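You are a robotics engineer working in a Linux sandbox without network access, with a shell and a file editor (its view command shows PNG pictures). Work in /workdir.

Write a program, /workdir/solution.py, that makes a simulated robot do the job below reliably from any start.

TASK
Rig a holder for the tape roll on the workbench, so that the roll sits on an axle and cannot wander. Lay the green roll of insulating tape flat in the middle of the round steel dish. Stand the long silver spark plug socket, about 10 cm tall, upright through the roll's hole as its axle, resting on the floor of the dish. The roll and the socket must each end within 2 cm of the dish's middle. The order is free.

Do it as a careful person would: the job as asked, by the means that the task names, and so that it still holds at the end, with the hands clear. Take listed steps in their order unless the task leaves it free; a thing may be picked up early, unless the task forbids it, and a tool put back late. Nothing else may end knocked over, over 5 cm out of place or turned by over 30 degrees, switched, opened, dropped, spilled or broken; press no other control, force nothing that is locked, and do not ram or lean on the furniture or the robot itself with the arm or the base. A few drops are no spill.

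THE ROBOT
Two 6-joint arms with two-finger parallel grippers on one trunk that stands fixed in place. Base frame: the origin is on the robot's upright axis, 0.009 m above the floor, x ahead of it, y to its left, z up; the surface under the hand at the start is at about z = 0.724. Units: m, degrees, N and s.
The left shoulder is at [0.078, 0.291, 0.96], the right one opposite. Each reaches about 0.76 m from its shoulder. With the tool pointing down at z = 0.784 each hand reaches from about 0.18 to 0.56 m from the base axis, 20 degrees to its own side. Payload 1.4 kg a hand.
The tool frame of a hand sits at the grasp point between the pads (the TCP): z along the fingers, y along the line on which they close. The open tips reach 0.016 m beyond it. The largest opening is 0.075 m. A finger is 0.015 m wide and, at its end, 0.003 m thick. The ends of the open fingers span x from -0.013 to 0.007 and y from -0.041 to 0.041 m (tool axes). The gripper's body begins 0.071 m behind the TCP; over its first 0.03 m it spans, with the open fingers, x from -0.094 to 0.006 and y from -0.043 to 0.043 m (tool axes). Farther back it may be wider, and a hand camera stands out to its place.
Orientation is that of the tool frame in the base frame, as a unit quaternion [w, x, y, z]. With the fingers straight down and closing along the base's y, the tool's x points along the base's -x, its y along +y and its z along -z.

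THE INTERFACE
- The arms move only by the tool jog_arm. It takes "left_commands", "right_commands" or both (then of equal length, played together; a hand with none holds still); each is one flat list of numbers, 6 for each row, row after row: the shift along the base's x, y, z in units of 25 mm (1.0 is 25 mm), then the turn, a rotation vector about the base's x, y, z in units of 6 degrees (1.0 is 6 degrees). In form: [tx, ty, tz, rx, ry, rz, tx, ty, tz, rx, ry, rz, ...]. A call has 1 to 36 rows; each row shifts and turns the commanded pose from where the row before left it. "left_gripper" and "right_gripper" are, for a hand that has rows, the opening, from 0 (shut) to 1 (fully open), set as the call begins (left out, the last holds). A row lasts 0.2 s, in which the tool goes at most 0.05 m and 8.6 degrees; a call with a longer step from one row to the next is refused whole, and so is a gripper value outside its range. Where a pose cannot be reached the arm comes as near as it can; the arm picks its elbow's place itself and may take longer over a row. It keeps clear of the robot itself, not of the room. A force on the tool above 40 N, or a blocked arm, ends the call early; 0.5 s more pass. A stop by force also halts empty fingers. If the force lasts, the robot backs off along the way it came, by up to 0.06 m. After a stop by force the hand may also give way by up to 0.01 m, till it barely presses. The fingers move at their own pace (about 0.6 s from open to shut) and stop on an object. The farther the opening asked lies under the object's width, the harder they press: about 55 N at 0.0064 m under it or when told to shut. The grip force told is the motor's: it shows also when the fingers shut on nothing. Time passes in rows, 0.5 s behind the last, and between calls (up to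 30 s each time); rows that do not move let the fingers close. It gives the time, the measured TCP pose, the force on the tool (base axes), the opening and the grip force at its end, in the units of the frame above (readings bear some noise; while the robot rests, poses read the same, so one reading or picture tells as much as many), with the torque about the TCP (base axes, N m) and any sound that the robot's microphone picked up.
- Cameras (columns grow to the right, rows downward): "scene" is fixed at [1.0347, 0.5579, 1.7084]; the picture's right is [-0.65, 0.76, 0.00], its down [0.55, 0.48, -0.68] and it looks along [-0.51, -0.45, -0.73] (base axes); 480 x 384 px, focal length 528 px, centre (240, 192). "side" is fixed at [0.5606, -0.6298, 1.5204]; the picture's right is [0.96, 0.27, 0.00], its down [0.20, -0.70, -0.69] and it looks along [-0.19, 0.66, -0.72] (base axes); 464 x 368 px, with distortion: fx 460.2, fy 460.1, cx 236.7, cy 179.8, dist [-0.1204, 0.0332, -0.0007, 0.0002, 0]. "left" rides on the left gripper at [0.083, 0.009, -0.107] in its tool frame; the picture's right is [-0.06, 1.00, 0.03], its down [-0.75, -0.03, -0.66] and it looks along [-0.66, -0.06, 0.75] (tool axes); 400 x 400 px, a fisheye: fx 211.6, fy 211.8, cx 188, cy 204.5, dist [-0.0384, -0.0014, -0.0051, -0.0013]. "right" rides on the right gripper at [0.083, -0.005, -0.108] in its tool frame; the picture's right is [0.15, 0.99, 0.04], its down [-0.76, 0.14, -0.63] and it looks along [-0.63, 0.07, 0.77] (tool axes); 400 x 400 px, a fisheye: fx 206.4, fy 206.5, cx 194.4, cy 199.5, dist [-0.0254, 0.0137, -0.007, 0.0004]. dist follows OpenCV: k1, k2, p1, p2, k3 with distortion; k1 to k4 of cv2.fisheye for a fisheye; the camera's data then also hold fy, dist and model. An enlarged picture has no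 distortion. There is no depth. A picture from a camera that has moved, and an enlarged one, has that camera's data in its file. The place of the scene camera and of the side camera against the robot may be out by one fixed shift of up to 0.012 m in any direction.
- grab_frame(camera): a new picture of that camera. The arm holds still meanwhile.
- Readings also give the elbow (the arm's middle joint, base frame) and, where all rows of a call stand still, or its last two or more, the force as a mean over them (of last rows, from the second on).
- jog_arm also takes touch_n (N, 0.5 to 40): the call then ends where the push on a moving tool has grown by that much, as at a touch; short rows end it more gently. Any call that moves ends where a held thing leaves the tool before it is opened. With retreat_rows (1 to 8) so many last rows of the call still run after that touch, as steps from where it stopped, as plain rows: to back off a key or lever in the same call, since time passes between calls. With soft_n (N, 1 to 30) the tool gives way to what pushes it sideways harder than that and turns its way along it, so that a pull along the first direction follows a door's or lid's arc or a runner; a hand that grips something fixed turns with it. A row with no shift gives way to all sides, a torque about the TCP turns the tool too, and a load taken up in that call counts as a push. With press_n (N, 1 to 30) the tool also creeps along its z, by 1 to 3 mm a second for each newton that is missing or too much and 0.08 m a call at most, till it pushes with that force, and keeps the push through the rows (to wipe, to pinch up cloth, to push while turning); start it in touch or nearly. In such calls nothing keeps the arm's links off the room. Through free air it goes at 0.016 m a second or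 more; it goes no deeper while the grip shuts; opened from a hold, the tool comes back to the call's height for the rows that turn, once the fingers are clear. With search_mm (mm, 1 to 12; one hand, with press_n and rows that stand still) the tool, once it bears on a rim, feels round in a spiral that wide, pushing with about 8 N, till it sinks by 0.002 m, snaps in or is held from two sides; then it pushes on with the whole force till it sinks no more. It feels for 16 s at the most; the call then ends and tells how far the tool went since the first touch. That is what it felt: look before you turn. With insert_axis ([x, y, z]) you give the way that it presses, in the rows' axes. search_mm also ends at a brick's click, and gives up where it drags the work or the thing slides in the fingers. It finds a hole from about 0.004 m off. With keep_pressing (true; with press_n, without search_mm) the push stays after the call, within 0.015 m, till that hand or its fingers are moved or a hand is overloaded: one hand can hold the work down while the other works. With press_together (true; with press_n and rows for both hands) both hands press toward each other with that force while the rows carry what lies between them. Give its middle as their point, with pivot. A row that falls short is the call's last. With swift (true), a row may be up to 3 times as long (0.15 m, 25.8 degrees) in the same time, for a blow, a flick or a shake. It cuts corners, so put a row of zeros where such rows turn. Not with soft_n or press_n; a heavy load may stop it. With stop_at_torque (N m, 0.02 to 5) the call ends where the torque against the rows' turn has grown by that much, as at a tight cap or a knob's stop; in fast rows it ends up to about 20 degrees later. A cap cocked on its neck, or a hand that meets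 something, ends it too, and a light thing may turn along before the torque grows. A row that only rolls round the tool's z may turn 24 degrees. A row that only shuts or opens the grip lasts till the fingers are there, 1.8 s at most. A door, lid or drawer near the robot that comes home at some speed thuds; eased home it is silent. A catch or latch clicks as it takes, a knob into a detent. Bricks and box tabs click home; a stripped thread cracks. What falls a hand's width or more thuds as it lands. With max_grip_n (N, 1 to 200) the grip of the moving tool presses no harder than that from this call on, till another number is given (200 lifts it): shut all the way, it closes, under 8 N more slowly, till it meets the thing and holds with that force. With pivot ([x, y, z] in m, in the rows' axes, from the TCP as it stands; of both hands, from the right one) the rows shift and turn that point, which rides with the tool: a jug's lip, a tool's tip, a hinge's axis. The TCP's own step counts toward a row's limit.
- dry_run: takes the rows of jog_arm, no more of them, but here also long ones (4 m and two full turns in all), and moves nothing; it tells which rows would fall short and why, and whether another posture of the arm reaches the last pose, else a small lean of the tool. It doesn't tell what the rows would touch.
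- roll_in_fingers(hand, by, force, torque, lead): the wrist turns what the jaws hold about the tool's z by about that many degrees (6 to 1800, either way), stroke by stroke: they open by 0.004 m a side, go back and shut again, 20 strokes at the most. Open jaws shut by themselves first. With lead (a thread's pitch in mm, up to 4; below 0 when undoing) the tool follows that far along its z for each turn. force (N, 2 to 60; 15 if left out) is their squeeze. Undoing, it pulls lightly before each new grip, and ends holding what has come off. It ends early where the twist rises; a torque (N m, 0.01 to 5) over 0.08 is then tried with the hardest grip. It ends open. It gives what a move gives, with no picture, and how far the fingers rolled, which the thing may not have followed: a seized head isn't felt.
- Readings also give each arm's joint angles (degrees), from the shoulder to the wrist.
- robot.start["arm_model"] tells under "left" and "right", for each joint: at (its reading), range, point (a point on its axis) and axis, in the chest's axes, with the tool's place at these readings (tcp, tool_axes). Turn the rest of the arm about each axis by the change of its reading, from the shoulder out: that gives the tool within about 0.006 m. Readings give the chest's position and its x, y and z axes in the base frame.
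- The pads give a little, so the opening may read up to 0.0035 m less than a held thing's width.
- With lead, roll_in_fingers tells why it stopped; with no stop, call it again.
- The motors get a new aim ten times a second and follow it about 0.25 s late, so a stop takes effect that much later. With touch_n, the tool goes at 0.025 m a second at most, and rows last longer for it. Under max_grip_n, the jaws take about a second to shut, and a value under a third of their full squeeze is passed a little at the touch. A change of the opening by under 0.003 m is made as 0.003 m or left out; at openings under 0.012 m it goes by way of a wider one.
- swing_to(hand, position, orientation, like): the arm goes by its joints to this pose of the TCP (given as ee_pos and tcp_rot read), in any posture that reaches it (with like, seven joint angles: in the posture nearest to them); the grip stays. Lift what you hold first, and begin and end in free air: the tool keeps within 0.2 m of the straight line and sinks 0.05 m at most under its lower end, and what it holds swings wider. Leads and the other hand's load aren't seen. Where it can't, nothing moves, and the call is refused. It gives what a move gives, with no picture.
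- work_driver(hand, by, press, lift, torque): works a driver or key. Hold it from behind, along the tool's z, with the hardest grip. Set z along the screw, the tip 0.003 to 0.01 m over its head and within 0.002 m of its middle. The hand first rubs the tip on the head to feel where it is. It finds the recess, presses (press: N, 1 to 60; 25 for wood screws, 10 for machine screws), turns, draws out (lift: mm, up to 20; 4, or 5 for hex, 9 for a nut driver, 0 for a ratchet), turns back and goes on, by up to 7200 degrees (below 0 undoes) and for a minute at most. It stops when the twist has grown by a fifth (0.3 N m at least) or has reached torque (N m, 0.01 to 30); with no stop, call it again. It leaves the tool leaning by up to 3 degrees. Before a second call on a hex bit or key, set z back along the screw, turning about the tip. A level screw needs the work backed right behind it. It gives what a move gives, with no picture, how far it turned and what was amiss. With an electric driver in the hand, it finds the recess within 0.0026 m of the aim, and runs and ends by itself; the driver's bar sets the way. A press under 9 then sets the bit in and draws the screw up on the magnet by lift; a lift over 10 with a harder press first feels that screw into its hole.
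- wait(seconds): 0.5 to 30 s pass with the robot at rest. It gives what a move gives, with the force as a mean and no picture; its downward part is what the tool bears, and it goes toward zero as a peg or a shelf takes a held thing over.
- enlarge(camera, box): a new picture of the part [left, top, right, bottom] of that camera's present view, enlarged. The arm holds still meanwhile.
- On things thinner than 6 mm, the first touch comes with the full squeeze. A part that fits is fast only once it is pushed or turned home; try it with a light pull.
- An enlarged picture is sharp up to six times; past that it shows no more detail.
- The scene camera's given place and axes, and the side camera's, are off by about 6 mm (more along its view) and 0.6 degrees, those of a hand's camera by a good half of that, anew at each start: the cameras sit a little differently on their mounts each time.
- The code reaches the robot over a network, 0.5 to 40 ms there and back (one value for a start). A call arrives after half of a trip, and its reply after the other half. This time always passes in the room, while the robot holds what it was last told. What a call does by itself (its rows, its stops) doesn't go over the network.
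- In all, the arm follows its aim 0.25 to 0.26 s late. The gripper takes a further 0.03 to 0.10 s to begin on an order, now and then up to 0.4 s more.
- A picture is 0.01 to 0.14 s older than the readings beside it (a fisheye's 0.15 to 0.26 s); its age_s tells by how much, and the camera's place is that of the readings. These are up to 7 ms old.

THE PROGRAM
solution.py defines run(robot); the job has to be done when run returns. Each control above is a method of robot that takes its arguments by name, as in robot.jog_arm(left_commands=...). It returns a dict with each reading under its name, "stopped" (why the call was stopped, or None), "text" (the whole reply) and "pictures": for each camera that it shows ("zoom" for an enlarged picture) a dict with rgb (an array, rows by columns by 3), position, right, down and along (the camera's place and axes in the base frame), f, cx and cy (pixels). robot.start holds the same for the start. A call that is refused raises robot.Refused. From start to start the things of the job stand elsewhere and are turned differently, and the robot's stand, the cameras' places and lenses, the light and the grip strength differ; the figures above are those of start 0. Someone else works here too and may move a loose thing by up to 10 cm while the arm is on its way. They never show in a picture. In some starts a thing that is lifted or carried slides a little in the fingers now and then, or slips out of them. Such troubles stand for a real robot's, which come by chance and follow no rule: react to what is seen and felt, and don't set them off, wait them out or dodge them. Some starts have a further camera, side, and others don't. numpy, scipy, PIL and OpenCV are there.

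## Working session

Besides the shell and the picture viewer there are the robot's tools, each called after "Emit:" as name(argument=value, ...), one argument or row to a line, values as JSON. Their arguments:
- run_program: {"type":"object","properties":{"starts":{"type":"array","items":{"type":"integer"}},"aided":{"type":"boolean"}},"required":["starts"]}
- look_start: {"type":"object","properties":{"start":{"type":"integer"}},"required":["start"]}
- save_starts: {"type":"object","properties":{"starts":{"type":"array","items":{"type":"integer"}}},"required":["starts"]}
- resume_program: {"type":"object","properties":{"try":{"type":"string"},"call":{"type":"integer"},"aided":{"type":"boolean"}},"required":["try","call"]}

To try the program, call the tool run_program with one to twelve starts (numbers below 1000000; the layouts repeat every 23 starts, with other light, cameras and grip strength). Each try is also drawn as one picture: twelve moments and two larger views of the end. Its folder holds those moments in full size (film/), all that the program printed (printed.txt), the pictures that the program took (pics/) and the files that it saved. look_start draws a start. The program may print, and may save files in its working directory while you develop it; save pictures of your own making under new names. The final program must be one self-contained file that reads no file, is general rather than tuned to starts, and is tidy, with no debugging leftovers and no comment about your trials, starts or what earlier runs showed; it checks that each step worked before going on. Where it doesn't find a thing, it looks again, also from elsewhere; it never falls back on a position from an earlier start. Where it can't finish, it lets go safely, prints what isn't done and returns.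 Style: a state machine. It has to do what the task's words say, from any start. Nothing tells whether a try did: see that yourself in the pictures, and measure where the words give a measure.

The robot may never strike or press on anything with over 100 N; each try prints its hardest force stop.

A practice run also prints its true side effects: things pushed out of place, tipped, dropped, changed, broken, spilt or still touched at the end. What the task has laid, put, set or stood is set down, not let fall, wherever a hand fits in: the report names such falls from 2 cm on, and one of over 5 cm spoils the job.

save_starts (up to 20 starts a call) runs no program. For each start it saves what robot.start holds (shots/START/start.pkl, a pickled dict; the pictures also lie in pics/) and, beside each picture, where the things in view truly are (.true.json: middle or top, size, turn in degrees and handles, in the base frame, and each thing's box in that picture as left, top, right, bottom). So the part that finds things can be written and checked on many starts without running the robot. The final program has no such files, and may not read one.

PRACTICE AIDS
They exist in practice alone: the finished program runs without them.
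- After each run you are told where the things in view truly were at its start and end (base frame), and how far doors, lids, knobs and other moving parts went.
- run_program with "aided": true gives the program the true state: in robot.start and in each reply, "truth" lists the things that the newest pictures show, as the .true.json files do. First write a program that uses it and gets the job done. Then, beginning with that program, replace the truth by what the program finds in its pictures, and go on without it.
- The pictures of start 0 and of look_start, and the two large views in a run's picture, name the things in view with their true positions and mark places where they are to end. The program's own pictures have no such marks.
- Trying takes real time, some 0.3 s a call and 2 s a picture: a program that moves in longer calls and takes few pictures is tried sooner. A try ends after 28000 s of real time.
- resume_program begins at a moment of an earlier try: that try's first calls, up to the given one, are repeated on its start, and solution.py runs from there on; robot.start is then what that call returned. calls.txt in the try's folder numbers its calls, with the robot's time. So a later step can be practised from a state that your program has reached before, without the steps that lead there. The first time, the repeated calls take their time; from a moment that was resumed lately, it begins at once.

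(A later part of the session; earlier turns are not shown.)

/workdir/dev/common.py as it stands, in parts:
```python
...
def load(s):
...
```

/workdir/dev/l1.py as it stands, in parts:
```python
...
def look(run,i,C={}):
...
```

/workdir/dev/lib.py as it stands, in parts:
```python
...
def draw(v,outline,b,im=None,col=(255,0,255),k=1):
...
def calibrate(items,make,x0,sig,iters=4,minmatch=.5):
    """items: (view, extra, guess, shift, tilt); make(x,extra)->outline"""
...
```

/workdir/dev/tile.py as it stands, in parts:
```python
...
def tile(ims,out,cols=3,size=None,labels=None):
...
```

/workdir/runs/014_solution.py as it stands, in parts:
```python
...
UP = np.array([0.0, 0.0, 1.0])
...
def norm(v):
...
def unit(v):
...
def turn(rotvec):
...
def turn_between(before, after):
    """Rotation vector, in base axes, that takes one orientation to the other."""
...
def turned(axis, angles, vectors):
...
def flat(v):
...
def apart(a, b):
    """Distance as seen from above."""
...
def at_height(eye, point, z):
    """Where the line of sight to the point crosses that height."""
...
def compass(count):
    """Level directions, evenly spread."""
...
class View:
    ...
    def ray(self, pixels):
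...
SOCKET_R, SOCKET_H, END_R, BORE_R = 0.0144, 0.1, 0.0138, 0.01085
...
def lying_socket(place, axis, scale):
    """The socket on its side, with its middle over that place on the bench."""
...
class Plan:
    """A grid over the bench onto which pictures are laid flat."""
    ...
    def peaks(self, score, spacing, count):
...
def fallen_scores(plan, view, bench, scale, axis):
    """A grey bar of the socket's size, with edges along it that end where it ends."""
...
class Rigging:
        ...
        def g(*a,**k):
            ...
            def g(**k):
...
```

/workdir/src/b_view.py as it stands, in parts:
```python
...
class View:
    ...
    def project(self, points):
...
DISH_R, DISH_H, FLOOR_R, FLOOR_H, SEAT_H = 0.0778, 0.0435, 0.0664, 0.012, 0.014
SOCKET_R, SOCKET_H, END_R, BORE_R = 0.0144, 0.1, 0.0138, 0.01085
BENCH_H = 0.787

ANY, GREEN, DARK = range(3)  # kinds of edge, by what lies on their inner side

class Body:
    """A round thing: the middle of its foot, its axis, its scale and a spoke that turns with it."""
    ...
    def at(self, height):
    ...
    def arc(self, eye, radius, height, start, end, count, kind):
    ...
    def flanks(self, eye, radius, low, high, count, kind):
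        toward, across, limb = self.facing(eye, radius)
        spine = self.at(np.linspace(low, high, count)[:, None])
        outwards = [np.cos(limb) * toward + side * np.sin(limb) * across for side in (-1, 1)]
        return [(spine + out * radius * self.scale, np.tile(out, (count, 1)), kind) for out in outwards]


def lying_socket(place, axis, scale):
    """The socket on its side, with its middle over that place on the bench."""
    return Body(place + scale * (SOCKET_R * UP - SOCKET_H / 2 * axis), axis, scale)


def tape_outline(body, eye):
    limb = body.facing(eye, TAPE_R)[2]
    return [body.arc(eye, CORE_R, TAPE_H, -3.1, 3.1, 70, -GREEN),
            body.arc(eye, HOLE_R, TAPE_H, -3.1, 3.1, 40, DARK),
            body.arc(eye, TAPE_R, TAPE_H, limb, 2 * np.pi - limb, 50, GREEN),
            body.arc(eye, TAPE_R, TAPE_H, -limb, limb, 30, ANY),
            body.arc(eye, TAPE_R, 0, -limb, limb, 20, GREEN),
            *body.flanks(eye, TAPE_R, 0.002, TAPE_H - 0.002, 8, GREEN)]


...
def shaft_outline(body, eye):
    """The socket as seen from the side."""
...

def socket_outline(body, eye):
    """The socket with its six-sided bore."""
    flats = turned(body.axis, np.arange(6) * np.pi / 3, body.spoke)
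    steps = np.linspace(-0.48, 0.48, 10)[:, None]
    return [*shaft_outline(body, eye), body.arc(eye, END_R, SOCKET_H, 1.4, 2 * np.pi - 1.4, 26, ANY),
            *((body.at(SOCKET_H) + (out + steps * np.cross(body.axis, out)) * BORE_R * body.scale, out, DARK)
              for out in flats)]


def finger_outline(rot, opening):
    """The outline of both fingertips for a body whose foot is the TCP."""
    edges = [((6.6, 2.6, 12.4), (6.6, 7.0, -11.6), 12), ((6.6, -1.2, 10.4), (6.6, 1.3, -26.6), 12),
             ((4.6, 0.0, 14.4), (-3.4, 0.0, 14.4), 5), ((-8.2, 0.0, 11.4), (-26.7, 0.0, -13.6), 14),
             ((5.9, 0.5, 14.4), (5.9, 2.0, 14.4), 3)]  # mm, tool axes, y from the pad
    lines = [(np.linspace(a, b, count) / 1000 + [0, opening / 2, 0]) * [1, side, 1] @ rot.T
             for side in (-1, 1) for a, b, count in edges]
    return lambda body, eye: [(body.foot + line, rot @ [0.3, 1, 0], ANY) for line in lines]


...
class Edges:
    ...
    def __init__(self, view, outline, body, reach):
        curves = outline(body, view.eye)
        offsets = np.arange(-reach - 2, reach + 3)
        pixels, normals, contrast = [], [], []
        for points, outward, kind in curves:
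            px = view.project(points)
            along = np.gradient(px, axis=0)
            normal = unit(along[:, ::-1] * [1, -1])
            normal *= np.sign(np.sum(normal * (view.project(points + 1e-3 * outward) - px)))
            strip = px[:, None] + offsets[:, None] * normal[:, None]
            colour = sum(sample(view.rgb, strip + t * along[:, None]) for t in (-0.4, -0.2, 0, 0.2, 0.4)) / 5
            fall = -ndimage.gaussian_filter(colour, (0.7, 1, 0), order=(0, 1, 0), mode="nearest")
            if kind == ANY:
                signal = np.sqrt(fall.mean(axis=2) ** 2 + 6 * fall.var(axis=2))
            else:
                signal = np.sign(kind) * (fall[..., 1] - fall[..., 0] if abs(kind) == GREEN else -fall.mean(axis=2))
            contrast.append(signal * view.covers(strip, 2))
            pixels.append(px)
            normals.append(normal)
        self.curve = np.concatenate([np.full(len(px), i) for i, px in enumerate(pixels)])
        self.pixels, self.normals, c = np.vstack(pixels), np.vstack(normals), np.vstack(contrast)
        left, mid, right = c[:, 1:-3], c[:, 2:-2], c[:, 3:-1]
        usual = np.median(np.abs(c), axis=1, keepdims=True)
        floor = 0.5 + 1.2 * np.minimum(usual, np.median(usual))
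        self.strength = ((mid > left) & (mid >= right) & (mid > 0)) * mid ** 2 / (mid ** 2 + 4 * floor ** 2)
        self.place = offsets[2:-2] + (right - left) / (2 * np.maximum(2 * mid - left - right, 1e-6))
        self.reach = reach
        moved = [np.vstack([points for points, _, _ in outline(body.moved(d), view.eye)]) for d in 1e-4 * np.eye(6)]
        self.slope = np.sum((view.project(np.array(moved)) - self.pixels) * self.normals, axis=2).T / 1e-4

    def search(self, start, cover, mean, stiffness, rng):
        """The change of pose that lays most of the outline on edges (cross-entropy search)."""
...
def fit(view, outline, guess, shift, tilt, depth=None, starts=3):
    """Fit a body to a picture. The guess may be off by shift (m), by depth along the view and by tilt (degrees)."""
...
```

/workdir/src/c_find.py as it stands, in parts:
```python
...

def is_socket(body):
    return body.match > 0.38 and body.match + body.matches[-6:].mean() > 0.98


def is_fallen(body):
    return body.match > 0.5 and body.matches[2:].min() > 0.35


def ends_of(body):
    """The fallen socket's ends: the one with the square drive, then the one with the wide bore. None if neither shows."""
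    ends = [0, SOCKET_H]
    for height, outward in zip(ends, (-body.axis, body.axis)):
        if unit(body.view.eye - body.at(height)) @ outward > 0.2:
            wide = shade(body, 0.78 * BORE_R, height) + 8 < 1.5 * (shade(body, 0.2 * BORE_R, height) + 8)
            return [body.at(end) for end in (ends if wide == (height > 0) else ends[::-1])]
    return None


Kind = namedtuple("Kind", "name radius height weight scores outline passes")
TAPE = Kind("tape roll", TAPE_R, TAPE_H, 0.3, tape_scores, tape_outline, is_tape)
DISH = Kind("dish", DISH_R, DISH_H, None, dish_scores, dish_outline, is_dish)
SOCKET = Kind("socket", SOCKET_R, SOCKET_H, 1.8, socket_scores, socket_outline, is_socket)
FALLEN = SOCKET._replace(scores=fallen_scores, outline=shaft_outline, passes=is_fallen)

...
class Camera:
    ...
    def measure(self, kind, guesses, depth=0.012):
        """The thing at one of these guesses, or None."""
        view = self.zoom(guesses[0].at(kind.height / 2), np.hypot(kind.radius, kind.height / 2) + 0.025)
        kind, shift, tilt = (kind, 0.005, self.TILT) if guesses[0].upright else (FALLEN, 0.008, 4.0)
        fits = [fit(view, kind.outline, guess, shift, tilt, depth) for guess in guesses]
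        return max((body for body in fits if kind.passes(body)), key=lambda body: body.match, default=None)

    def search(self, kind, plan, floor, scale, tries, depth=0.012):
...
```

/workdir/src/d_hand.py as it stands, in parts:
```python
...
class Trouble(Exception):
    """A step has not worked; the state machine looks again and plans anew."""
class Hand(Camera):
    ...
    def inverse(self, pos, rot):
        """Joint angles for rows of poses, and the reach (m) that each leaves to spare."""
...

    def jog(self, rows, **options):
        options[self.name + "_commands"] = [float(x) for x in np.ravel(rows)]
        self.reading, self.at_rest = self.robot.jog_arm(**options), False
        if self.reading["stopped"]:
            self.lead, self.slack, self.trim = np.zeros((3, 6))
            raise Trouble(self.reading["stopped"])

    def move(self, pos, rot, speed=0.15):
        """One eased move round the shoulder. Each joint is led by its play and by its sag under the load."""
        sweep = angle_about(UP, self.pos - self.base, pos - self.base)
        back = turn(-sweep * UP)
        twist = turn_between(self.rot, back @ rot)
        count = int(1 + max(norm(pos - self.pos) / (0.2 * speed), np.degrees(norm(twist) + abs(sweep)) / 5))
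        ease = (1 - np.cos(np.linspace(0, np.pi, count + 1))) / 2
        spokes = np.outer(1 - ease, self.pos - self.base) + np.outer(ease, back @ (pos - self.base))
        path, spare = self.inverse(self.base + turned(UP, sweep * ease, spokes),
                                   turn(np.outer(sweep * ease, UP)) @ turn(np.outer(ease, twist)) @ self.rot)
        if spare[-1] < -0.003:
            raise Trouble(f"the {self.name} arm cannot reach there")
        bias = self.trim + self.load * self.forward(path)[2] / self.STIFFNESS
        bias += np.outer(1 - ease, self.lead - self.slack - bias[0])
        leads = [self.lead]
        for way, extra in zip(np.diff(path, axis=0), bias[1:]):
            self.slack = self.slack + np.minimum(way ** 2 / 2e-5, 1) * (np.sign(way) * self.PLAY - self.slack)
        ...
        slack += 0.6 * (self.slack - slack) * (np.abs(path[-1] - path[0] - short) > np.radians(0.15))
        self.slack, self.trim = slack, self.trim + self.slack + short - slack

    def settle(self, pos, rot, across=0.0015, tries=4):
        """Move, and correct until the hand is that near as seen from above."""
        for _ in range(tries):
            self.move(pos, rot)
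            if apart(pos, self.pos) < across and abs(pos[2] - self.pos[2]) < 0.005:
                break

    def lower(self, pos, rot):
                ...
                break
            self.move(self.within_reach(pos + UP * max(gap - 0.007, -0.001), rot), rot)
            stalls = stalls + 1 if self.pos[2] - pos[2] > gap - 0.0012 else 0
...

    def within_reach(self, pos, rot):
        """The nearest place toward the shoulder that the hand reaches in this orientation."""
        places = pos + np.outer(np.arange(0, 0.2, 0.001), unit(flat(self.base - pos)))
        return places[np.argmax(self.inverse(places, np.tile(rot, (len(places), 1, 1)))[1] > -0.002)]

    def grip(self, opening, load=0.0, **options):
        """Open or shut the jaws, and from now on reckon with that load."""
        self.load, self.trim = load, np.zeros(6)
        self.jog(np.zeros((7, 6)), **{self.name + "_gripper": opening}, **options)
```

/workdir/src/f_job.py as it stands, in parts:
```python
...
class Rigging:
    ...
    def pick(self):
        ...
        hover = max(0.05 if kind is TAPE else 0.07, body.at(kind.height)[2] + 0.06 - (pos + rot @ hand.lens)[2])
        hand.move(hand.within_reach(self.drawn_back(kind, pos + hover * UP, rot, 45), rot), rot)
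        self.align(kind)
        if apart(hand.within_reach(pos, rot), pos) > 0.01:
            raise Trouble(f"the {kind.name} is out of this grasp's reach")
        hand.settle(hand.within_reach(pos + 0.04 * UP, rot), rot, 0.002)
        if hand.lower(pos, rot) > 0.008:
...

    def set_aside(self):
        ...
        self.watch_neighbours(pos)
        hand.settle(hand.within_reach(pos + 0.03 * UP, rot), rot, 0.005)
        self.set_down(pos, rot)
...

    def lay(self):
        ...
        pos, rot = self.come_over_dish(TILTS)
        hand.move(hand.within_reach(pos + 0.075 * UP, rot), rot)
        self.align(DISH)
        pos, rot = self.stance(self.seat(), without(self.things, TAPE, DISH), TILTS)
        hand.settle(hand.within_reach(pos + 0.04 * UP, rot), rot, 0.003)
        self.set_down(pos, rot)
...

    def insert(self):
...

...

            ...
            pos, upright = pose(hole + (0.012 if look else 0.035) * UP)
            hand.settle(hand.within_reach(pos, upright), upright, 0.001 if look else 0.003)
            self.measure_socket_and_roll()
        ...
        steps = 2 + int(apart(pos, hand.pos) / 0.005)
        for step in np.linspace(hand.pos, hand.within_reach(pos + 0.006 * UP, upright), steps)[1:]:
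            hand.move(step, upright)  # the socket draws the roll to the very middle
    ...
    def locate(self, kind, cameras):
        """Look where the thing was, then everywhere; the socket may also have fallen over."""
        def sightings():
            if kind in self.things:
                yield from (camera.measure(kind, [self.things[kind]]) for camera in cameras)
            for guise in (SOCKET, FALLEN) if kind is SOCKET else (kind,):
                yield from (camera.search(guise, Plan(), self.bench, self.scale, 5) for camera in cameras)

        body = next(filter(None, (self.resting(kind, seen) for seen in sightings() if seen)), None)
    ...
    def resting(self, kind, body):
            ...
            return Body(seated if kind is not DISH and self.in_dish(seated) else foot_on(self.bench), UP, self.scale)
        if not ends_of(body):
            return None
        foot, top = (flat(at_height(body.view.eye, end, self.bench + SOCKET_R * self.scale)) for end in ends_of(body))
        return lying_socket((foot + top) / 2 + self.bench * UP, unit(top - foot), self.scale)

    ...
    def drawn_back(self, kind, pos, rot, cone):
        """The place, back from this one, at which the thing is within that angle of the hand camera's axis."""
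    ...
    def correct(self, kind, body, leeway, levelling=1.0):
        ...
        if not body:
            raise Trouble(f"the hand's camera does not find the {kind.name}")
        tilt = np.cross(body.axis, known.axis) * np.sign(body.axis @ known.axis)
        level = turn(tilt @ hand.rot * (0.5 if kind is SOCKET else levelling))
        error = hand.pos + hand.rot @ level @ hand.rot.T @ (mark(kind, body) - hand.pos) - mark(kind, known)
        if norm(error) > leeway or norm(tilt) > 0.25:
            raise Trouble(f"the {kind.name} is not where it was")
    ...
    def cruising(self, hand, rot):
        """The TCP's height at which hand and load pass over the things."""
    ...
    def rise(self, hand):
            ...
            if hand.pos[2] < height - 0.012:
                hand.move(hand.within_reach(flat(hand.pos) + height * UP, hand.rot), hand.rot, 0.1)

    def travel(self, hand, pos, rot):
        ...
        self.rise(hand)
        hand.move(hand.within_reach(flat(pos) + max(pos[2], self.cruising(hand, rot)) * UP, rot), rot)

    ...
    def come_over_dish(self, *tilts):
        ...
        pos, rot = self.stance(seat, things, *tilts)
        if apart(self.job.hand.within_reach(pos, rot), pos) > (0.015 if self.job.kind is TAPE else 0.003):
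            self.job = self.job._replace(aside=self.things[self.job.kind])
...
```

View /workdir/dev/t.png

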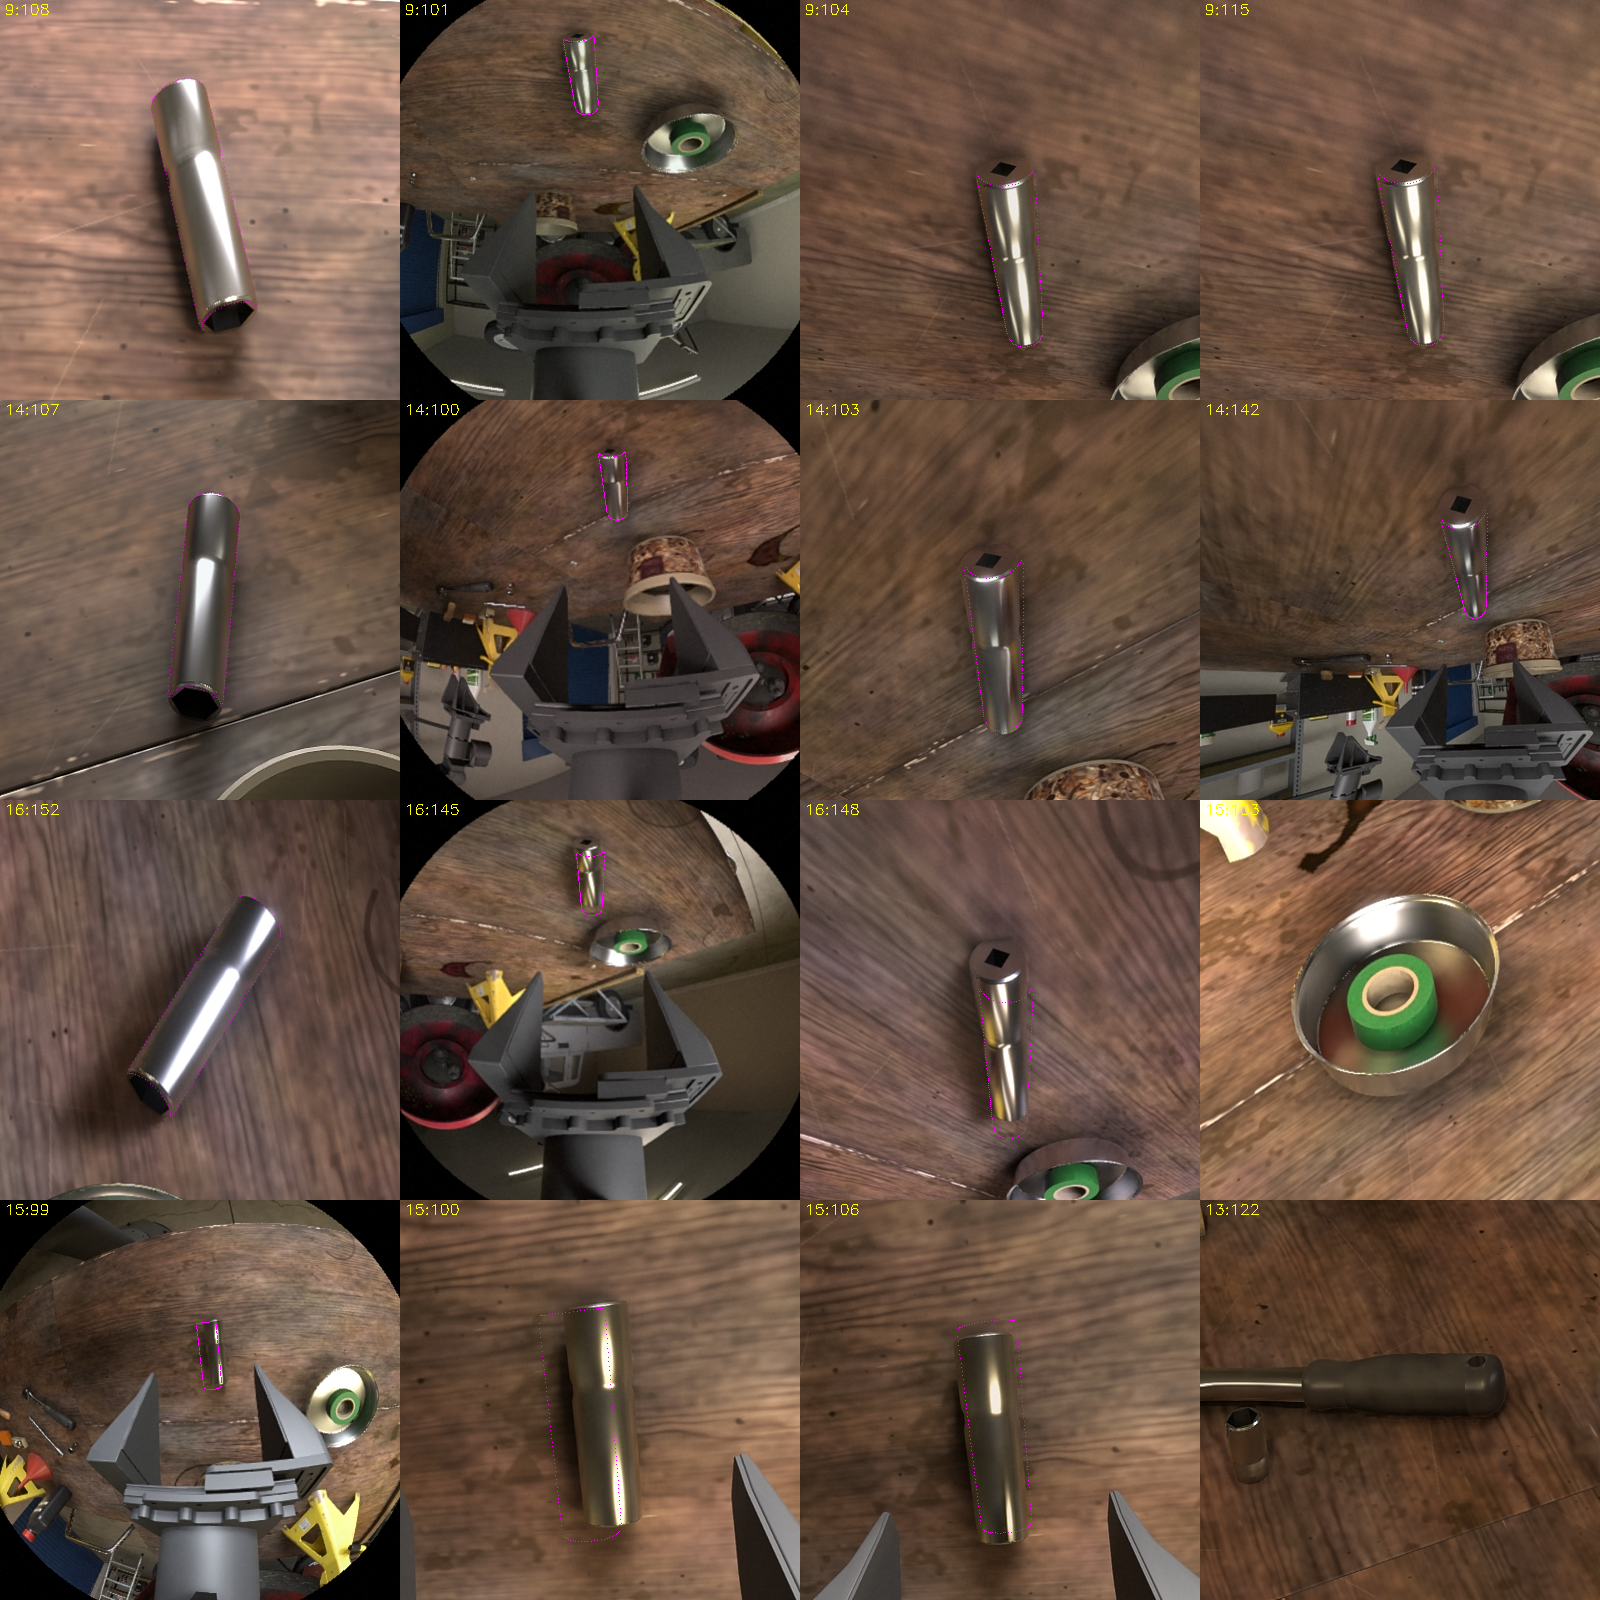

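```bash
cd /workdir && cp -r src /tmp/src_v14 && python - <<'E'
import re
p='src/b_view.py'; s=open(p).read()
s=s.replace("SOCKET_R, SOCKET_H, END_R, BORE_R = 0.0144, 0.1, 0.0138, 0.01085","SOCKET_R, SOCKET_H, END_R, BORE_R, DRIVE_R = 0.0144, 0.1, 0.0138, 0.01085, 0.005")
s=s.replace("ANY, GREEN, DARK = range(3)  # kinds of edge, by what lies on their inner side","ANY, GREEN, DARK, HIDDEN = range(4)  # kinds of edge, by what is seen on their inner side")
s=s.replace('''        return [(spine + out * radius * self.scale, np.tile(out, (count, 1)), kind) for out in outwards]
''','''        return [(spine + out * radius * self.scale, np.tile(out, (count, 1)), kind) for out in outwards]

    def shows_end(self, eye, height):
        return unit(eye - self.at(height)) @ self.axis * (1 if height else -1) > 0.12

    def hole(self, eye, radius, height, sides):
        steps = np.linspace(-0.83, 0.83, 60 // sides)[:, None] * np.tan(np.pi / sides)
        kind = DARK if self.shows_end(eye, height) else HIDDEN
        return [(self.at(height) + (out + steps * np.cross(self.axis, out)) * radius * self.scale, out, kind)
                for out in turned(self.axis, np.arange(sides) * 2 * np.pi / sides, self.spoke)]
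''')
a=s.index("def socket_outline"); b=s.index("def finger_outline")
s=s[:a]+'''def socket_outline(body, eye):
    """The standing socket with its six-sided bore."""
    return [*shaft_outline(body, eye), body.arc(eye, END_R, SOCKET_H, 1.4, 2 * np.pi - 1.4, 26, ANY),
            *body.hole(eye, BORE_R, SOCKET_H, 6)]


def fallen_outline(body, eye):
    """The lying socket, which shows its bore, its square drive or neither."""
    return [*shaft_outline(body, eye), *body.hole(eye, BORE_R, SOCKET_H, 6), *body.hole(eye, DRIVE_R, 0, 4)]


'''+s[b:]
s=s.replace('''        curves = outline(body, view.eye)
''','''        curves = {i: curve for i, curve in enumerate(outline(body, view.eye)) if curve[2] != HIDDEN}
''').replace("for points, outward, kind in curves:","for points, outward, kind in curves.values():")
s=s.replace('''        moved = [np.vstack([points for points, _, _ in outline(body.moved(d), view.eye)]) for d in 1e-4 * np.eye(6)]
        self.slope = np.sum((view.project(np.array(moved)) - self.pixels) * self.normals, axis=2).T / 1e-4
''','''        moved = [outline(body.moved(step), view.eye) for step in 1e-4 * np.eye(6)]
        moved = np.array([np.vstack([shape[i][0] for i in curves]) for shape in moved])
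        self.slope = np.sum((view.project(moved) - self.pixels) * self.normals, axis=2).T / 1e-4
''')
open(p,'w').write(s)
E
cat > dev/l2.py <<'E'
"""hand/scene views of the lying socket: fit with holes, both ways round"""
from l1 import *
def flip(b): return Body(b.at(SOCKET_H),-b.axis,b.scale)
ims=[];lab=[];items=[]
for a in '9:108 9:104 9:115 14:107 14:103 14:142 16:152 16:148 15:95 15:100 15:106 9:137'.split():
    r,i=map(int,a.split(':')); l,v=look(r,i)
    f,ax=(l if a!='15:95' else look(15,96)[0])['things']['socket']; g=Body(f,ax,l['scale'])
    bs=[fit(v,fallen_outline,x,0.008,4,0.006) for x in (g,flip(g))]
    print(a,l['cam'],*[f'{b.match:.2f} {b.matches[:4].round(2)} {b.matches[4:].mean() if len(b.matches)>4 else 0:.2f} {((b.at(.05)-g.at(.05))*1000).round(0)} |' for b in bs])
    b=max(bs,key=lambda b:b.match)
    if len(b.matches)==8: items.append((v,None,b,.002,2))
    ims.append(cv2.resize(draw(v,fallen_outline,b),(400,400),interpolation=cv2.INTER_AREA)); lab.append(a)
tile(ims,'/workdir/dev/t.png',4,labels=lab)
calibrate(items,lambda x,e:(lambda b,eye:[*shaft_outline(b,eye),*b.hole(eye,x[0],0,4)]),[0.005],0.002,3,.3)
E
cd dev && python l2.py
```

```text
9:108 scene 0.70 [0.6  0.79 0.81 0.48] 0.75 [-2.  2. -4.] | 0.56 [0.84 0.69 0.2  0.83] 0.24 [ 1. -1.  1.] |
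9:104 left 0.62 [0.24 0.62 0.62 0.55] 0.95 [ 2. -3. -7.] | 0.39 [0.58 0.17 0.53 0.53] 0.29 [  6.  -7. -12.] |
9:115 left 0.62 [0.25 0.62 0.62 0.56] 0.94 [ 2. -4. -7.] | 0.39 [0.55 0.23 0.51 0.52] 0.29 [  7.  -8. -14.] |
14:107 scene 0.68 [0.59 0.56 0.83 0.67] 0.79 [-0.  1. -1.] | 0.46 [0.57 0.6  0.68 0.83] 0.02 [ 0. -0.  1.] |
14:103 left 0.60 [0.48 0.28 0.66 0.69] 0.91 [-0. -2. -1.] | 0.42 [0.33 0.49 0.7  0.59] 0.27 [-1. -1.  1.] |
14:142 left 0.57 [0.43 0.27 0.65 0.48] 0.95 [ 0. -1. -3.] | 0.39 [0.28 0.4  0.43 0.55] 0.39 [ 4. -7. -8.] |
16:152 scene 0.63 [0.51 0.69 0.65 0.52] 0.72 [-0.  0.  1.] | 0.49 [0.71 0.52 0.05 0.71] 0.37 [1. 1. 0.] |
16:148 left 0.58 [0.16 0.47 0.63 0.69] 0.97 [ -3.  -4. -10.] | 0.37 [0.43 0.13 0.67 0.55] 0.34 [  4.   1. -18.] |
15:95 scene 0.66 [0.5  0.43 0.78 0.71] 0.89 [ 7. -5. -8.] | 0.46 [0.43 0.55 0.69 0.65] 0.23 [ 3. -1. -2.] |
15:100 left 0.52 [0.25 0.68 0.7  0.57] 0.00 [ -1.   9. -12.] | 0.53 [0.68 0.26 0.58 0.7 ] 0.00 [ -1.   9. -12.] |
15:106 left 0.54 [0.25 0.63 0.79 0.71] 0.00 [ 5. -2.  2.] | 0.54 [0.63 0.25 0.71 0.8 ] 0.00 [ 5. -2.  3.] |
9:137 left 0.60 [0.23 0.58 0.6  0.53] 0.94 [ 3. -4. -7.] | 0.39 [0.53 0.24 0.48 0.54] 0.30 [  6.  -8. -14.] |
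0 7 7 [0.5976 0.606 ] [4.97]
1 7 7 [0.5958 0.6072] [4.96]
2 7 7 [0.5962 0.607 ] [4.96]
```

```bash
cd /workdir && cat > dev/l3.py <<'E'
"""negatives and positives for the lying socket"""
import os; os.environ['OMP_NUM_THREADS']='1'
from l1 import *
from multiprocessing import Pool
cv2.setNumThreads(1)
def flip(b): return Body(b.at(SOCKET_H),-b.axis,b.scale)
def work(r):
    L=pickle.load(open(f'/workdir/runs/014_start{r}/looks.pkl','rb')); seen=[];out=[];fr={}
    for l in L:
        if l['what']=='frame': fr[l['cam']]=l['i']; continue
        if l['i']<75 or l['cam'] not in fr or l['aim'] is None: continue
        l,v=look(r,l['i']); z=l['bench']+SOCKET_R*l['scale']
        p=at_height(v.eye,v.eye+v.ray((v.size-1)/2),z)
        if any(c==l['cam'] and norm(p-q)<.015 for c,q in seen): continue
        seen.append((l['cam'],p))
        fv=look(r,fr[l['cam']])[1]; plan=Plan(p[:2],(.12,.12)); near=apart(plan.points,p)<.025
        rk=[(s,lying_socket(pl+l['bench']*UP,ax,l['scale'])) for ax in compass(24)[:12] for s,pl in plan.peaks(fallen_scores(plan,fv,l['bench'],l['scale'],ax)*near,.05,1)]
        if not rk: continue
        s,g=max(rk,key=lambda e:e[0])
        b=max((fit(v,fallen_outline,x,0.008,4,0.006) for x in (g,flip(g))),key=lambda b:b.match)
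        true=apart(b.at(.05),np.array(l['truth']['centre']))<.035 and l['truth'].get('tilt',0)>45
        out.append((bool(true),round(b.match,2),f'{r}:{l["i"]}',l['cam'],round(s,2),b.matches[:4].round(2),round(b.matches[4:].mean(),2) if len(b.matches)>4 else None,len(b.matches),round(float(apart(b.at(.05),np.array(l['truth']['centre']))),2)))
    return out
if __name__=='__main__':
    with Pool(2) as P: R=sum(P.map(work,[8,13,9,14,15,16],1),[])
    print(len(R))
    for e in sorted([e for e in R if e[0]],key=lambda e:-e[1]): print(*e[1:])
    print('false')
    for e in sorted([e for e in R if not e[0]],key=lambda e:-e[1])[:14]: print(*e[1:])
E
cd dev && time python l3.py
```

```text
266
0.71 9:85 scene 0.43 [0.61 0.82 0.84 0.56] 0.69 10 0.02
0.66 14:96 scene 0.44 [0.55 0.56 0.82 0.62] 0.79 10 0.01
0.62 9:108 scene 0.43 [0.53 0.75 0.8  0.25] 0.66 10 0.02
0.61 16:141 scene 0.47 [0.5  0.67 0.66 0.51] 0.69 10 0.0
0.6 13:128 side 0.54 [0.76 0.68 0.48 0.74] 0.37 8 0.01
0.6 9:102 left 0.35 [0.23 0.61 0.62 0.51] 0.94 8 0.02
0.59 14:103 left 0.14 [0.48 0.28 0.66 0.62] 0.9 8 0.01
0.59 16:146 left 0.34 [0.26 0.42 0.64 0.64] 0.98 8 0.0
0.54 13:269 scene 0.31 [0.66 0.55 0.46 0.6 ] 0.45 8 0.01
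0.51 13:274 right 0.52 [0.3  0.54 0.45 0.36] 0.76 10 0.01
0.41 8:154 left 0.11 [0.15 0.87 0.18 0.2 ] None 4 0.02
0.38 8:187 left 0.5 [0.78 0.06 0.41 0.21] None 4 0.03
false
0.66 15:95 scene 0.44 [0.5  0.43 0.8  0.7 ] 0.91 8 0.09
0.65 13:243 right 0.49 [0.76 0.82 0.05 0.65] None 4 0.63
0.55 15:88 side 0.26 [0.49 0.71 0.35 0.55] None 4 0.26
0.52 13:175 scene 0.11 [0.82 0.47 0.12 0.38] None 4 0.99
0.52 15:100 left 0.37 [0.25 0.68 0.7  0.58] None 4 0.1
0.5 15:82 scene 0.09 [0.95 0.08 0.19 0.76] None 4 0.79
0.47 8:242 scene 0.05 [0.05 0.91 0.82 0.08] None 4 0.5
0.47 14:102 left 0.38 [0.63 0.6  0.17 0.13] None 4 0.29
0.43 8:311 right 0.09 [0.41 0.59 0.4  0.13] None 4 0.94
0.43 14:91 side 0.16 [0.06 0.92 0.21 0.53] 0.37 8 0.33
0.42 8:165 side 0.09 [0.85 0.1  0.11 0.06] 0.6 8 0.43
0.42 8:376 right 0.16 [0.66 0.52 0.42 0.05] 0.28 8 1.13
0.41 8:248 side 0.15 [0.06 0.89 0.09 0.3 ] 0.46 8 0.42
0.4 16:136 side 0.09 [0.76 0.34 0.16 0.31] 0.27 8 0.67
real	1m35.125s
user	2m40.016s
sys	0m11.008s
```

```bash
cd /workdir && grep -n "PRINT" runs/014_start13/log.txt | cut -c1-150; n=$(grep -n "stopped short" runs/014_start13/log.txt | head -1 | cut -d: -f1); head -n $((n+6)) runs/014_start13/log.txt | grep -v " fit " | tail -n 16 | cut -c1-170; grep " job" runs/014_start{9,14,15,16}/log.txt | grep socket | awk '!s[$1 $3 $4]++' | cut -c1-170
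```

```text
37: 31 PRINT PICK: stopped in row 7 (left hand): the held thing left the tool; the commanded pose is now the measured one
131:102 PRINT PICK: toppled on purpose
377:245 PRINT PICK: the hand's camera does not find the socket
379:247 PRINT WITHDRAW: the right arm has stopped short
425:276 PRINT PICK: the hand's camera does not find the socket
447:288 PRINT PICK: the hand's camera does not find the socket
469:300 PRINT PICK: the hand's camera does not find the socket
491:312 PRINT PICK: the hand's camera does not find the socket
513:324 PRINT PICK: the hand's camera does not find the socket
535:336 PRINT PICK: the hand's camera does not find the socket
540:338 PRINT Not done: the socket does not stand through it there
104 == SURVEY i[0.691, 0.128, 0.721]t0 s[0.684, 0.127, 0.719]t0 s[0.516, -0.011, 0.711]t90
129       mv l [0.274 0.48  0.934] lean 20 [-1.2 -1.8  1.3] [-0.4 -0.2  0.2] [2.1, 0.7, 0.6] 0.0751
166       mv l [0.34  0.3   0.934] lean 20 [-0.9  0.1 -1.6] [-0.2  0.7 -0.4] [-4.3, 0.8, -1.6] 0.0751
203       mv l [0.289 0.139 0.934] lean 20 [ 1.3 -1.1 -0.8] [-0.1  0.1 -0.2] [-3.1, 2.8, -1.2] 0.0751
237  things {'tape roll': array([0.695, 0.131, 0.708]), 'dish': array([0.688, 0.131, 0.695]), 'socket': (array([ 0.25 , -0.754,  0.708]), array([0.82, 0.57, 0.  ]))} 0.88
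237 == DECIDE i[0.691, 0.128, 0.721]t0 s[0.684, 0.127, 0.719]t0 s[0.516, -0.011, 0.711]t90
238  job 1.05 socket right (array([0.565, 0.046, 0.695]), array([0., 0., 1.]))
238 == PICK i[0.691, 0.128, 0.721]t0 s[0.684, 0.127, 0.719]t0 s[0.516, -0.011, 0.711]t90
239       mv l [0.274 0.48  0.934] lean 20 [-0.2  0.4  2.3] [ 0.8 -0.6  1. ] [3.0, -0.5, -0.9] 0.0751
240       mv r [ 0.286 -0.729  0.843] lean 32 [-22.7  27.7  33.6] [ 3.8  6.9 -1.9] [-8.3, 15.4, 10.9] 0.0738
245 PRINT PICK: the hand's camera does not find the socket
245 == WITHDRAW i[0.691, 0.128, 0.721]t0 s[0.684, 0.127, 0.719]t0 s[0.516, -0.011, 0.711]t90
247 PRINT WITHDRAW: the right arm has stopped short
247 == WITHDRAW i[0.691, 0.128, 0.721]t0 s[0.684, 0.127, 0.719]t0 s[0.516, -0.011, 0.711]t90
248       mv r [ 0.285 -0.133  0.934] lean 20 [-3.6  3.9 -1.9] [1.5 0.1 0. ] [1.0, -1.6, -1.4] 0.0751
248 == SURVEY i[0.691, 0.128, 0.721]t0 s[0.684, 0.127, 0.719]t0 s[0.516, -0.011, 0.711]t90
runs/014_start9/log.txt: 56  job 0.29 socket left None
runs/014_start9/log.txt: 98  job 2.78 socket left (array([ 0.462, -0.079,  0.789]), array([-0., -1.,  0.]))
runs/014_start9/log.txt:109  job 2.78 socket left (array([ 0.462, -0.079,  0.789]), array([-0., -1.,  0.]))
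runs/014_start9/log.txt:120  job 2.78 socket left (array([ 0.462, -0.079,  0.789]), array([-0., -1.,  0.]))
runs/014_start9/log.txt:131  job 2.78 socket left (array([ 0.462, -0.079,  0.789]), array([-0., -1.,  0.]))
runs/014_start9/log.txt:142  job 2.78 socket left (array([ 0.462, -0.079,  0.789]), array([-0., -1.,  0.]))
runs/014_start9/log.txt:153  job 2.78 socket left (array([ 0.462, -0.079,  0.789]), array([-0., -1.,  0.]))
runs/014_start9/log.txt:164  job 2.78 socket left (array([ 0.462, -0.079,  0.789]), array([-0., -1.,  0.]))
runs/014_start9/log.txt:175  job 2.78 socket left (array([ 0.462, -0.079,  0.789]), array([-0., -1.,  0.]))
runs/014_start9/log.txt:186  job 2.78 socket left (array([ 0.462, -0.079,  0.789]), array([-0., -1.,  0.]))
runs/014_start14/log.txt: 55  job 0.0 socket left None
runs/014_start14/log.txt: 97  job 3.65 socket left (array([ 0.517, -0.01 ,  0.719]), array([-0., -1.,  0.]))
runs/014_start14/log.txt:108  job 3.65 socket left (array([ 0.517, -0.01 ,  0.719]), array([-0., -1.,  0.]))
runs/014_start14/log.txt:119  job 3.65 socket left (array([ 0.517, -0.01 ,  0.719]), array([-0., -1.,  0.]))
runs/014_start14/log.txt:130  job 3.65 socket left (array([ 0.517, -0.01 ,  0.719]), array([-0., -1.,  0.]))
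runs/014_start14/log.txt:150  job 3.24 socket left (array([ 0.517, -0.01 ,  0.719]), array([-0., -1.,  0.]))
runs/014_start14/log.txt:161  job 3.24 socket left (array([ 0.517, -0.01 ,  0.719]), array([-0., -1.,  0.]))
runs/014_start14/log.txt:172  job 3.24 socket left (array([ 0.517, -0.01 ,  0.719]), array([-0., -1.,  0.]))
runs/014_start14/log.txt:183  job 3.24 socket left (array([ 0.517, -0.01 ,  0.719]), array([-0., -1.,  0.]))
runs/014_start14/log.txt:194  job 3.24 socket left (array([ 0.517, -0.01 ,  0.719]), array([-0., -1.,  0.]))
runs/014_start15/log.txt: 52  job 0.02 socket left None
runs/014_start15/log.txt: 96  job 1.97 socket left (array([0.549, 0.451, 0.7  ]), array([0., 0., 1.]))
runs/014_start15/log.txt:133  job 0.0 socket left None
runs/014_start15/log.txt:158  job 0.0 socket left None
runs/014_start16/log.txt: 54  job 0.0 socket left None
runs/014_start16/log.txt:142  job 2.67 socket left (array([ 0.443, -0.057,  0.752]), array([-0., -1.,  0.]))
runs/014_start16/log.txt:153  job 2.67 socket left (array([ 0.443, -0.057,  0.752]), array([-0., -1.,  0.]))
runs/014_start16/log.txt:164  job 2.67 socket left (array([ 0.443, -0.057,  0.752]), array([-0., -1.,  0.]))
runs/014_start16/log.txt:173  job 2.67 socket left (array([ 0.443, -0.057,  0.752]), array([-0., -1.,  0.]))
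runs/014_start16/log.txt:184  job 2.67 socket left (array([ 0.443, -0.057,  0.752]), array([-0., -1.,  0.]))
```

```bash
cd /workdir && python - <<'E'
p='src/b_view.py'; s=open(p).read()
s=s.replace('''    def shows_end(self, eye, height):
        return unit(eye - self.at(height)) @ self.axis * (1 if height else -1) > 0.12

    def hole(self, eye, radius, height, sides):
''','''    def hole(self, eye, radius, height, sides):
''').replace("kind = DARK if self.shows_end(eye, height) else HIDDEN","kind = DARK if unit(eye - self.at(height)) @ self.axis * (1 if height else -1) > 0.12 else HIDDEN")
s=s.replace('''def tape_outline(body, eye):''','''def end_for_end(socket):
    return Body(socket.at(SOCKET_H), -socket.axis, socket.scale)


def tape_outline(body, eye):''')
open(p,'w').write(s)

p='src/c_find.py'; s=open(p).read()
a=s.index("def is_socket"); b=s.index("Kind = namedtuple")
s=s[:a]+'''def is_socket(body):
    """Flanks are there, and either the bore or the whole rim round it."""
    top = max(body.matches[5:].sum() / 6, body.matches[3:5].mean())
    return body.matches[:2].mean() > 0.2 and body.match > 0.38 and body.match + top > 0.98


def shows_hole(body):
    return body.matches[4:].sum() > 0.6 * len(body.matches[4:])


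def is_fallen(body):
    return body.match > 0.45 and (shows_hole(body) or body.matches[2:4].min() > 0.42)


def fit_fallen(view, guess):
    """The lying socket; it is taken to lie the other way round only where a hole shows that."""
    same, other = (fit(view, fallen_outline, body, 0.008, 4.0, 0.006) for body in (guess, end_for_end(guess)))
    return other if shows_hole(other) and other.match > same.match else same


'''+s[b:]
s=s.replace("FALLEN = SOCKET._replace(scores=fallen_scores, outline=shaft_outline, passes=is_fallen)","FALLEN = SOCKET._replace(scores=fallen_scores)")
s=s.replace('''        kind, shift, tilt = (kind, 0.005, self.TILT) if guesses[0].upright else (FALLEN, 0.008, 4.0)
        fits = [fit(view, kind.outline, guess, shift, tilt, depth) for guess in guesses]
        return max((body for body in fits if kind.passes(body)), key=lambda body: body.match, default=None)
''','''        if guesses[0].upright:
            fits = filter(kind.passes, (fit(view, kind.outline, guess, 0.005, self.TILT, depth) for guess in guesses))
        else:
            fits = filter(is_fallen, (fit_fallen(view, guess) for guess in guesses))
        return max(fits, key=lambda body: body.match, default=None)
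''')
open(p,'w').write(s)

p='src/d_hand.py'; s=open(p).read()
a=s.index("    def within_reach"); b=s.index("    def grip")
s=s[:a]+s[b:]
s=s.replace('''    def jog(self, rows, **options):''','''    def within_reach(self, pos, rot):
        """The nearest pose that the arm can take: drawn in or pushed out, and if need be tilted outward."""
        inward = unit(flat(self.base - pos))
        places = pos + np.outer(sorted(np.arange(-100, 200) / 1000, key=abs), inward)
        for tilt in np.radians(np.arange(0, 60, 2)):
            tilted = turn(tilt * np.cross(UP, inward)) @ rot
            reached = self.inverse(places, np.tile(tilted, (len(places), 1, 1)))[1] > -0.002
            if reached.any():
                return places[reached.argmax()], tilted
        raise Trouble(f"the {self.name} arm cannot reach there")

    def shortfall(self, pos, rot):
        near, tilted = self.within_reach(pos, rot)
        return norm(near - pos) + 0.1 * norm(turn_between(rot, tilted))

    def jog(self, rows, **options):''')
s=s.replace('''        """One eased move round the shoulder. Each joint is led by its play and by its sag under the load."""
''','''        """One eased move round the shoulder, each joint led by its play and sag; tell the way that is left."""
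        pos, rot = self.within_reach(pos, rot)
''')
s=s.replace('''        path, spare = self.inverse(self.base + turned(UP, sweep * ease, spokes),
                                   turn(np.outer(sweep * ease, UP)) @ turn(np.outer(ease, twist)) @ self.rot)
        if spare[-1] < -0.003:
            raise Trouble(f"the {self.name} arm cannot reach there")
''','''        path, _ = self.inverse(self.base + turned(UP, sweep * ease, spokes),
                               turn(np.outer(sweep * ease, UP)) @ turn(np.outer(ease, twist)) @ self.rot)
''')
s=s.replace('''        self.slack, self.trim = slack, self.trim + self.slack + short - slack
''','''        self.slack, self.trim = slack, self.trim + self.slack + short - slack
        return pos - self.pos
''')
s=s.replace('''            self.move(pos, rot)
            if apart(pos, self.pos) < across and abs(pos[2] - self.pos[2]) < 0.005:
''','''            miss = self.move(pos, rot)
            if norm(flat(miss)) < across and abs(miss[2]) < 0.005:
''')
s=s.replace("self.move(self.within_reach(pos + UP * max(gap - 0.007, -0.001), rot), rot)","self.move(pos + UP * max(gap - 0.007, -0.001), rot)")
open(p,'w').write(s)

p='src/f_job.py'; s=open(p).read()
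for a,b in [
("hand.move(hand.within_reach(self.drawn_back(kind, pos + hover * UP, rot, 45), rot), rot)","hand.move(self.drawn_back(kind, pos + hover * UP, rot, 45), rot)"),
("if apart(hand.within_reach(pos, rot), pos) > 0.01:","if hand.shortfall(pos, rot) > 0.01:"),
("hand.settle(hand.within_reach(pos + 0.04 * UP, rot), rot, 0.002)","hand.settle(pos + 0.04 * UP, rot, 0.002)"),
("hand.settle(hand.within_reach(pos + 0.03 * UP, rot), rot, 0.005)","hand.settle(pos + 0.03 * UP, rot, 0.005)"),
("hand.move(hand.within_reach(pos + 0.075 * UP, rot), rot)","hand.move(pos + 0.075 * UP, rot)"),
("hand.settle(hand.within_reach(pos + 0.04 * UP, rot), rot, 0.003)","hand.settle(pos + 0.04 * UP, rot, 0.003)"),
("hand.settle(hand.within_reach(pos, upright), upright, 0.001 if look else 0.003)","hand.settle(pos, upright, 0.001 if look else 0.003)"),
("np.linspace(hand.pos, hand.within_reach(pos + 0.006 * UP, upright), steps)","np.linspace(hand.pos, pos + 0.006 * UP, steps)"),
("hand.move(hand.within_reach(flat(hand.pos) + height * UP, hand.rot), hand.rot, 0.1)","hand.move(flat(hand.pos) + height * UP, hand.rot, 0.1)"),
("hand.move(hand.within_reach(flat(pos) + max(pos[2], self.cruising(hand, rot)) * UP, rot), rot)","hand.move(flat(pos) + max(pos[2], self.cruising(hand, rot)) * UP, rot)"),
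("if apart(self.job.hand.within_reach(pos, rot), pos) > (","if self.job.hand.shortfall(pos, rot) > ("),
('''        if not ends_of(body):
            return None
        foot, top = (flat(at_height(body.view.eye, end, self.bench + SOCKET_R * self.scale)) for end in ends_of(body))
''','''        foot, top = (flat(at_height(body.view.eye, body.at(end), self.bench + SOCKET_R * self.scale)) for end in (0, SOCKET_H))
'''),
('''        """Look where the thing was, then everywhere; the socket may also have fallen over."""
        def sightings():
            if kind in self.things:
                yield from (camera.measure(kind, [self.things[kind]]) for camera in cameras)
            for guise in (SOCKET, FALLEN) if kind is SOCKET else (kind,):
                yield from (camera.search(guise, Plan(), self.bench, self.scale, 5) for camera in cameras)
''','''        """Look where the thing was, then round there, where the socket may have fallen over, then everywhere."""
        def sightings():
            if kind in self.things:
                yield from (camera.measure(kind, [self.things[kind]]) for camera in cameras)
                round_there = Plan(self.things[kind].foot[:2], (0.3, 0.3))
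                for guise in (SOCKET, FALLEN) if kind is SOCKET else (kind,):
                    yield from (camera.search(guise, round_there, self.bench, self.scale, 3) for camera in cameras)
            yield from (camera.search(kind, Plan(), self.bench, self.scale, 5) for camera in cameras)
'''),
('''            raise Trouble(f"the hand's camera does not find the {kind.name}")
''','''            raise Trouble(f"the hand's camera does not find the {kind.name}")
        if body.axis @ known.axis < 0 and shows_hole(body):
            self.things[kind] = end_for_end(known)
            raise Trouble("the socket lies the other way round")
'''),
]:
    assert a in s,a
    s=s.replace(a,b)
open(p,'w').write(s)
E
grep -n within_reach src/*.py; cat dev/fits.py
```

```text
src/d_hand.py:114:    def within_reach(self, pos, rot):
src/d_hand.py:126:        near, tilted = self.within_reach(pos, rot)
src/d_hand.py:138:        pos, rot = self.within_reach(pos, rot)
import re,glob,sys,numpy as np
np.set_printoptions(precision=2,suppress=True,linewidth=200)
what=sys.argv[1]; idx={'tape_o':0,'dish_o':1,'socket':2}[what]
rows=[]
for f in sorted(glob.glob('/workdir/runs/0*/log.txt')):
    if int(f.split('/')[3][:3])<int(sys.argv[2]): continue
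    T=None
    for l in open(f):
        m=re.findall(r'[is]\[([-\d., ]+)\]t(\d+)',l)
        if len(m)==3: T=np.array(eval(m[idx][0])); tilt=int(m[idx][1])
        m=re.match(r' *(\d+) +fit '+what+r' ([\d.]+) \[(.*?)\] at \[(.*?)\]',l)
        if m and T is not None:
            ms=np.array(m[3].split(),float); p=np.array(m[4].split(),float)
            rows.append((f.split('/')[3],int(m[1]),float(m[2]),ms,np.linalg.norm((p-T)[:2])+(tilt>30)))
best={}
for r in rows:
    if r[:2] not in best or r[2]>best[r[:2]][2]: best[r[:2]]=r
g=(lambda r:r[3][-6:].mean()) if what=='socket' else (lambda r:r[3][0])
tr=sorted([r for r in best.values() if r[4]<0.035],key=lambda r:r[2]+g(r)); fa=sorted([r for r in best.values() if r[4]>=0.035],key=lambda r:-r[2]-g(r))
print(len(tr),len(fa))
for n,L in(('true',tr),('false',fa)):
    for r in L[:int(sys.argv[3])]: print(n,r[0],r[1],r[2],round(g(r),2),r[3][:5],round(r[4],3))
```

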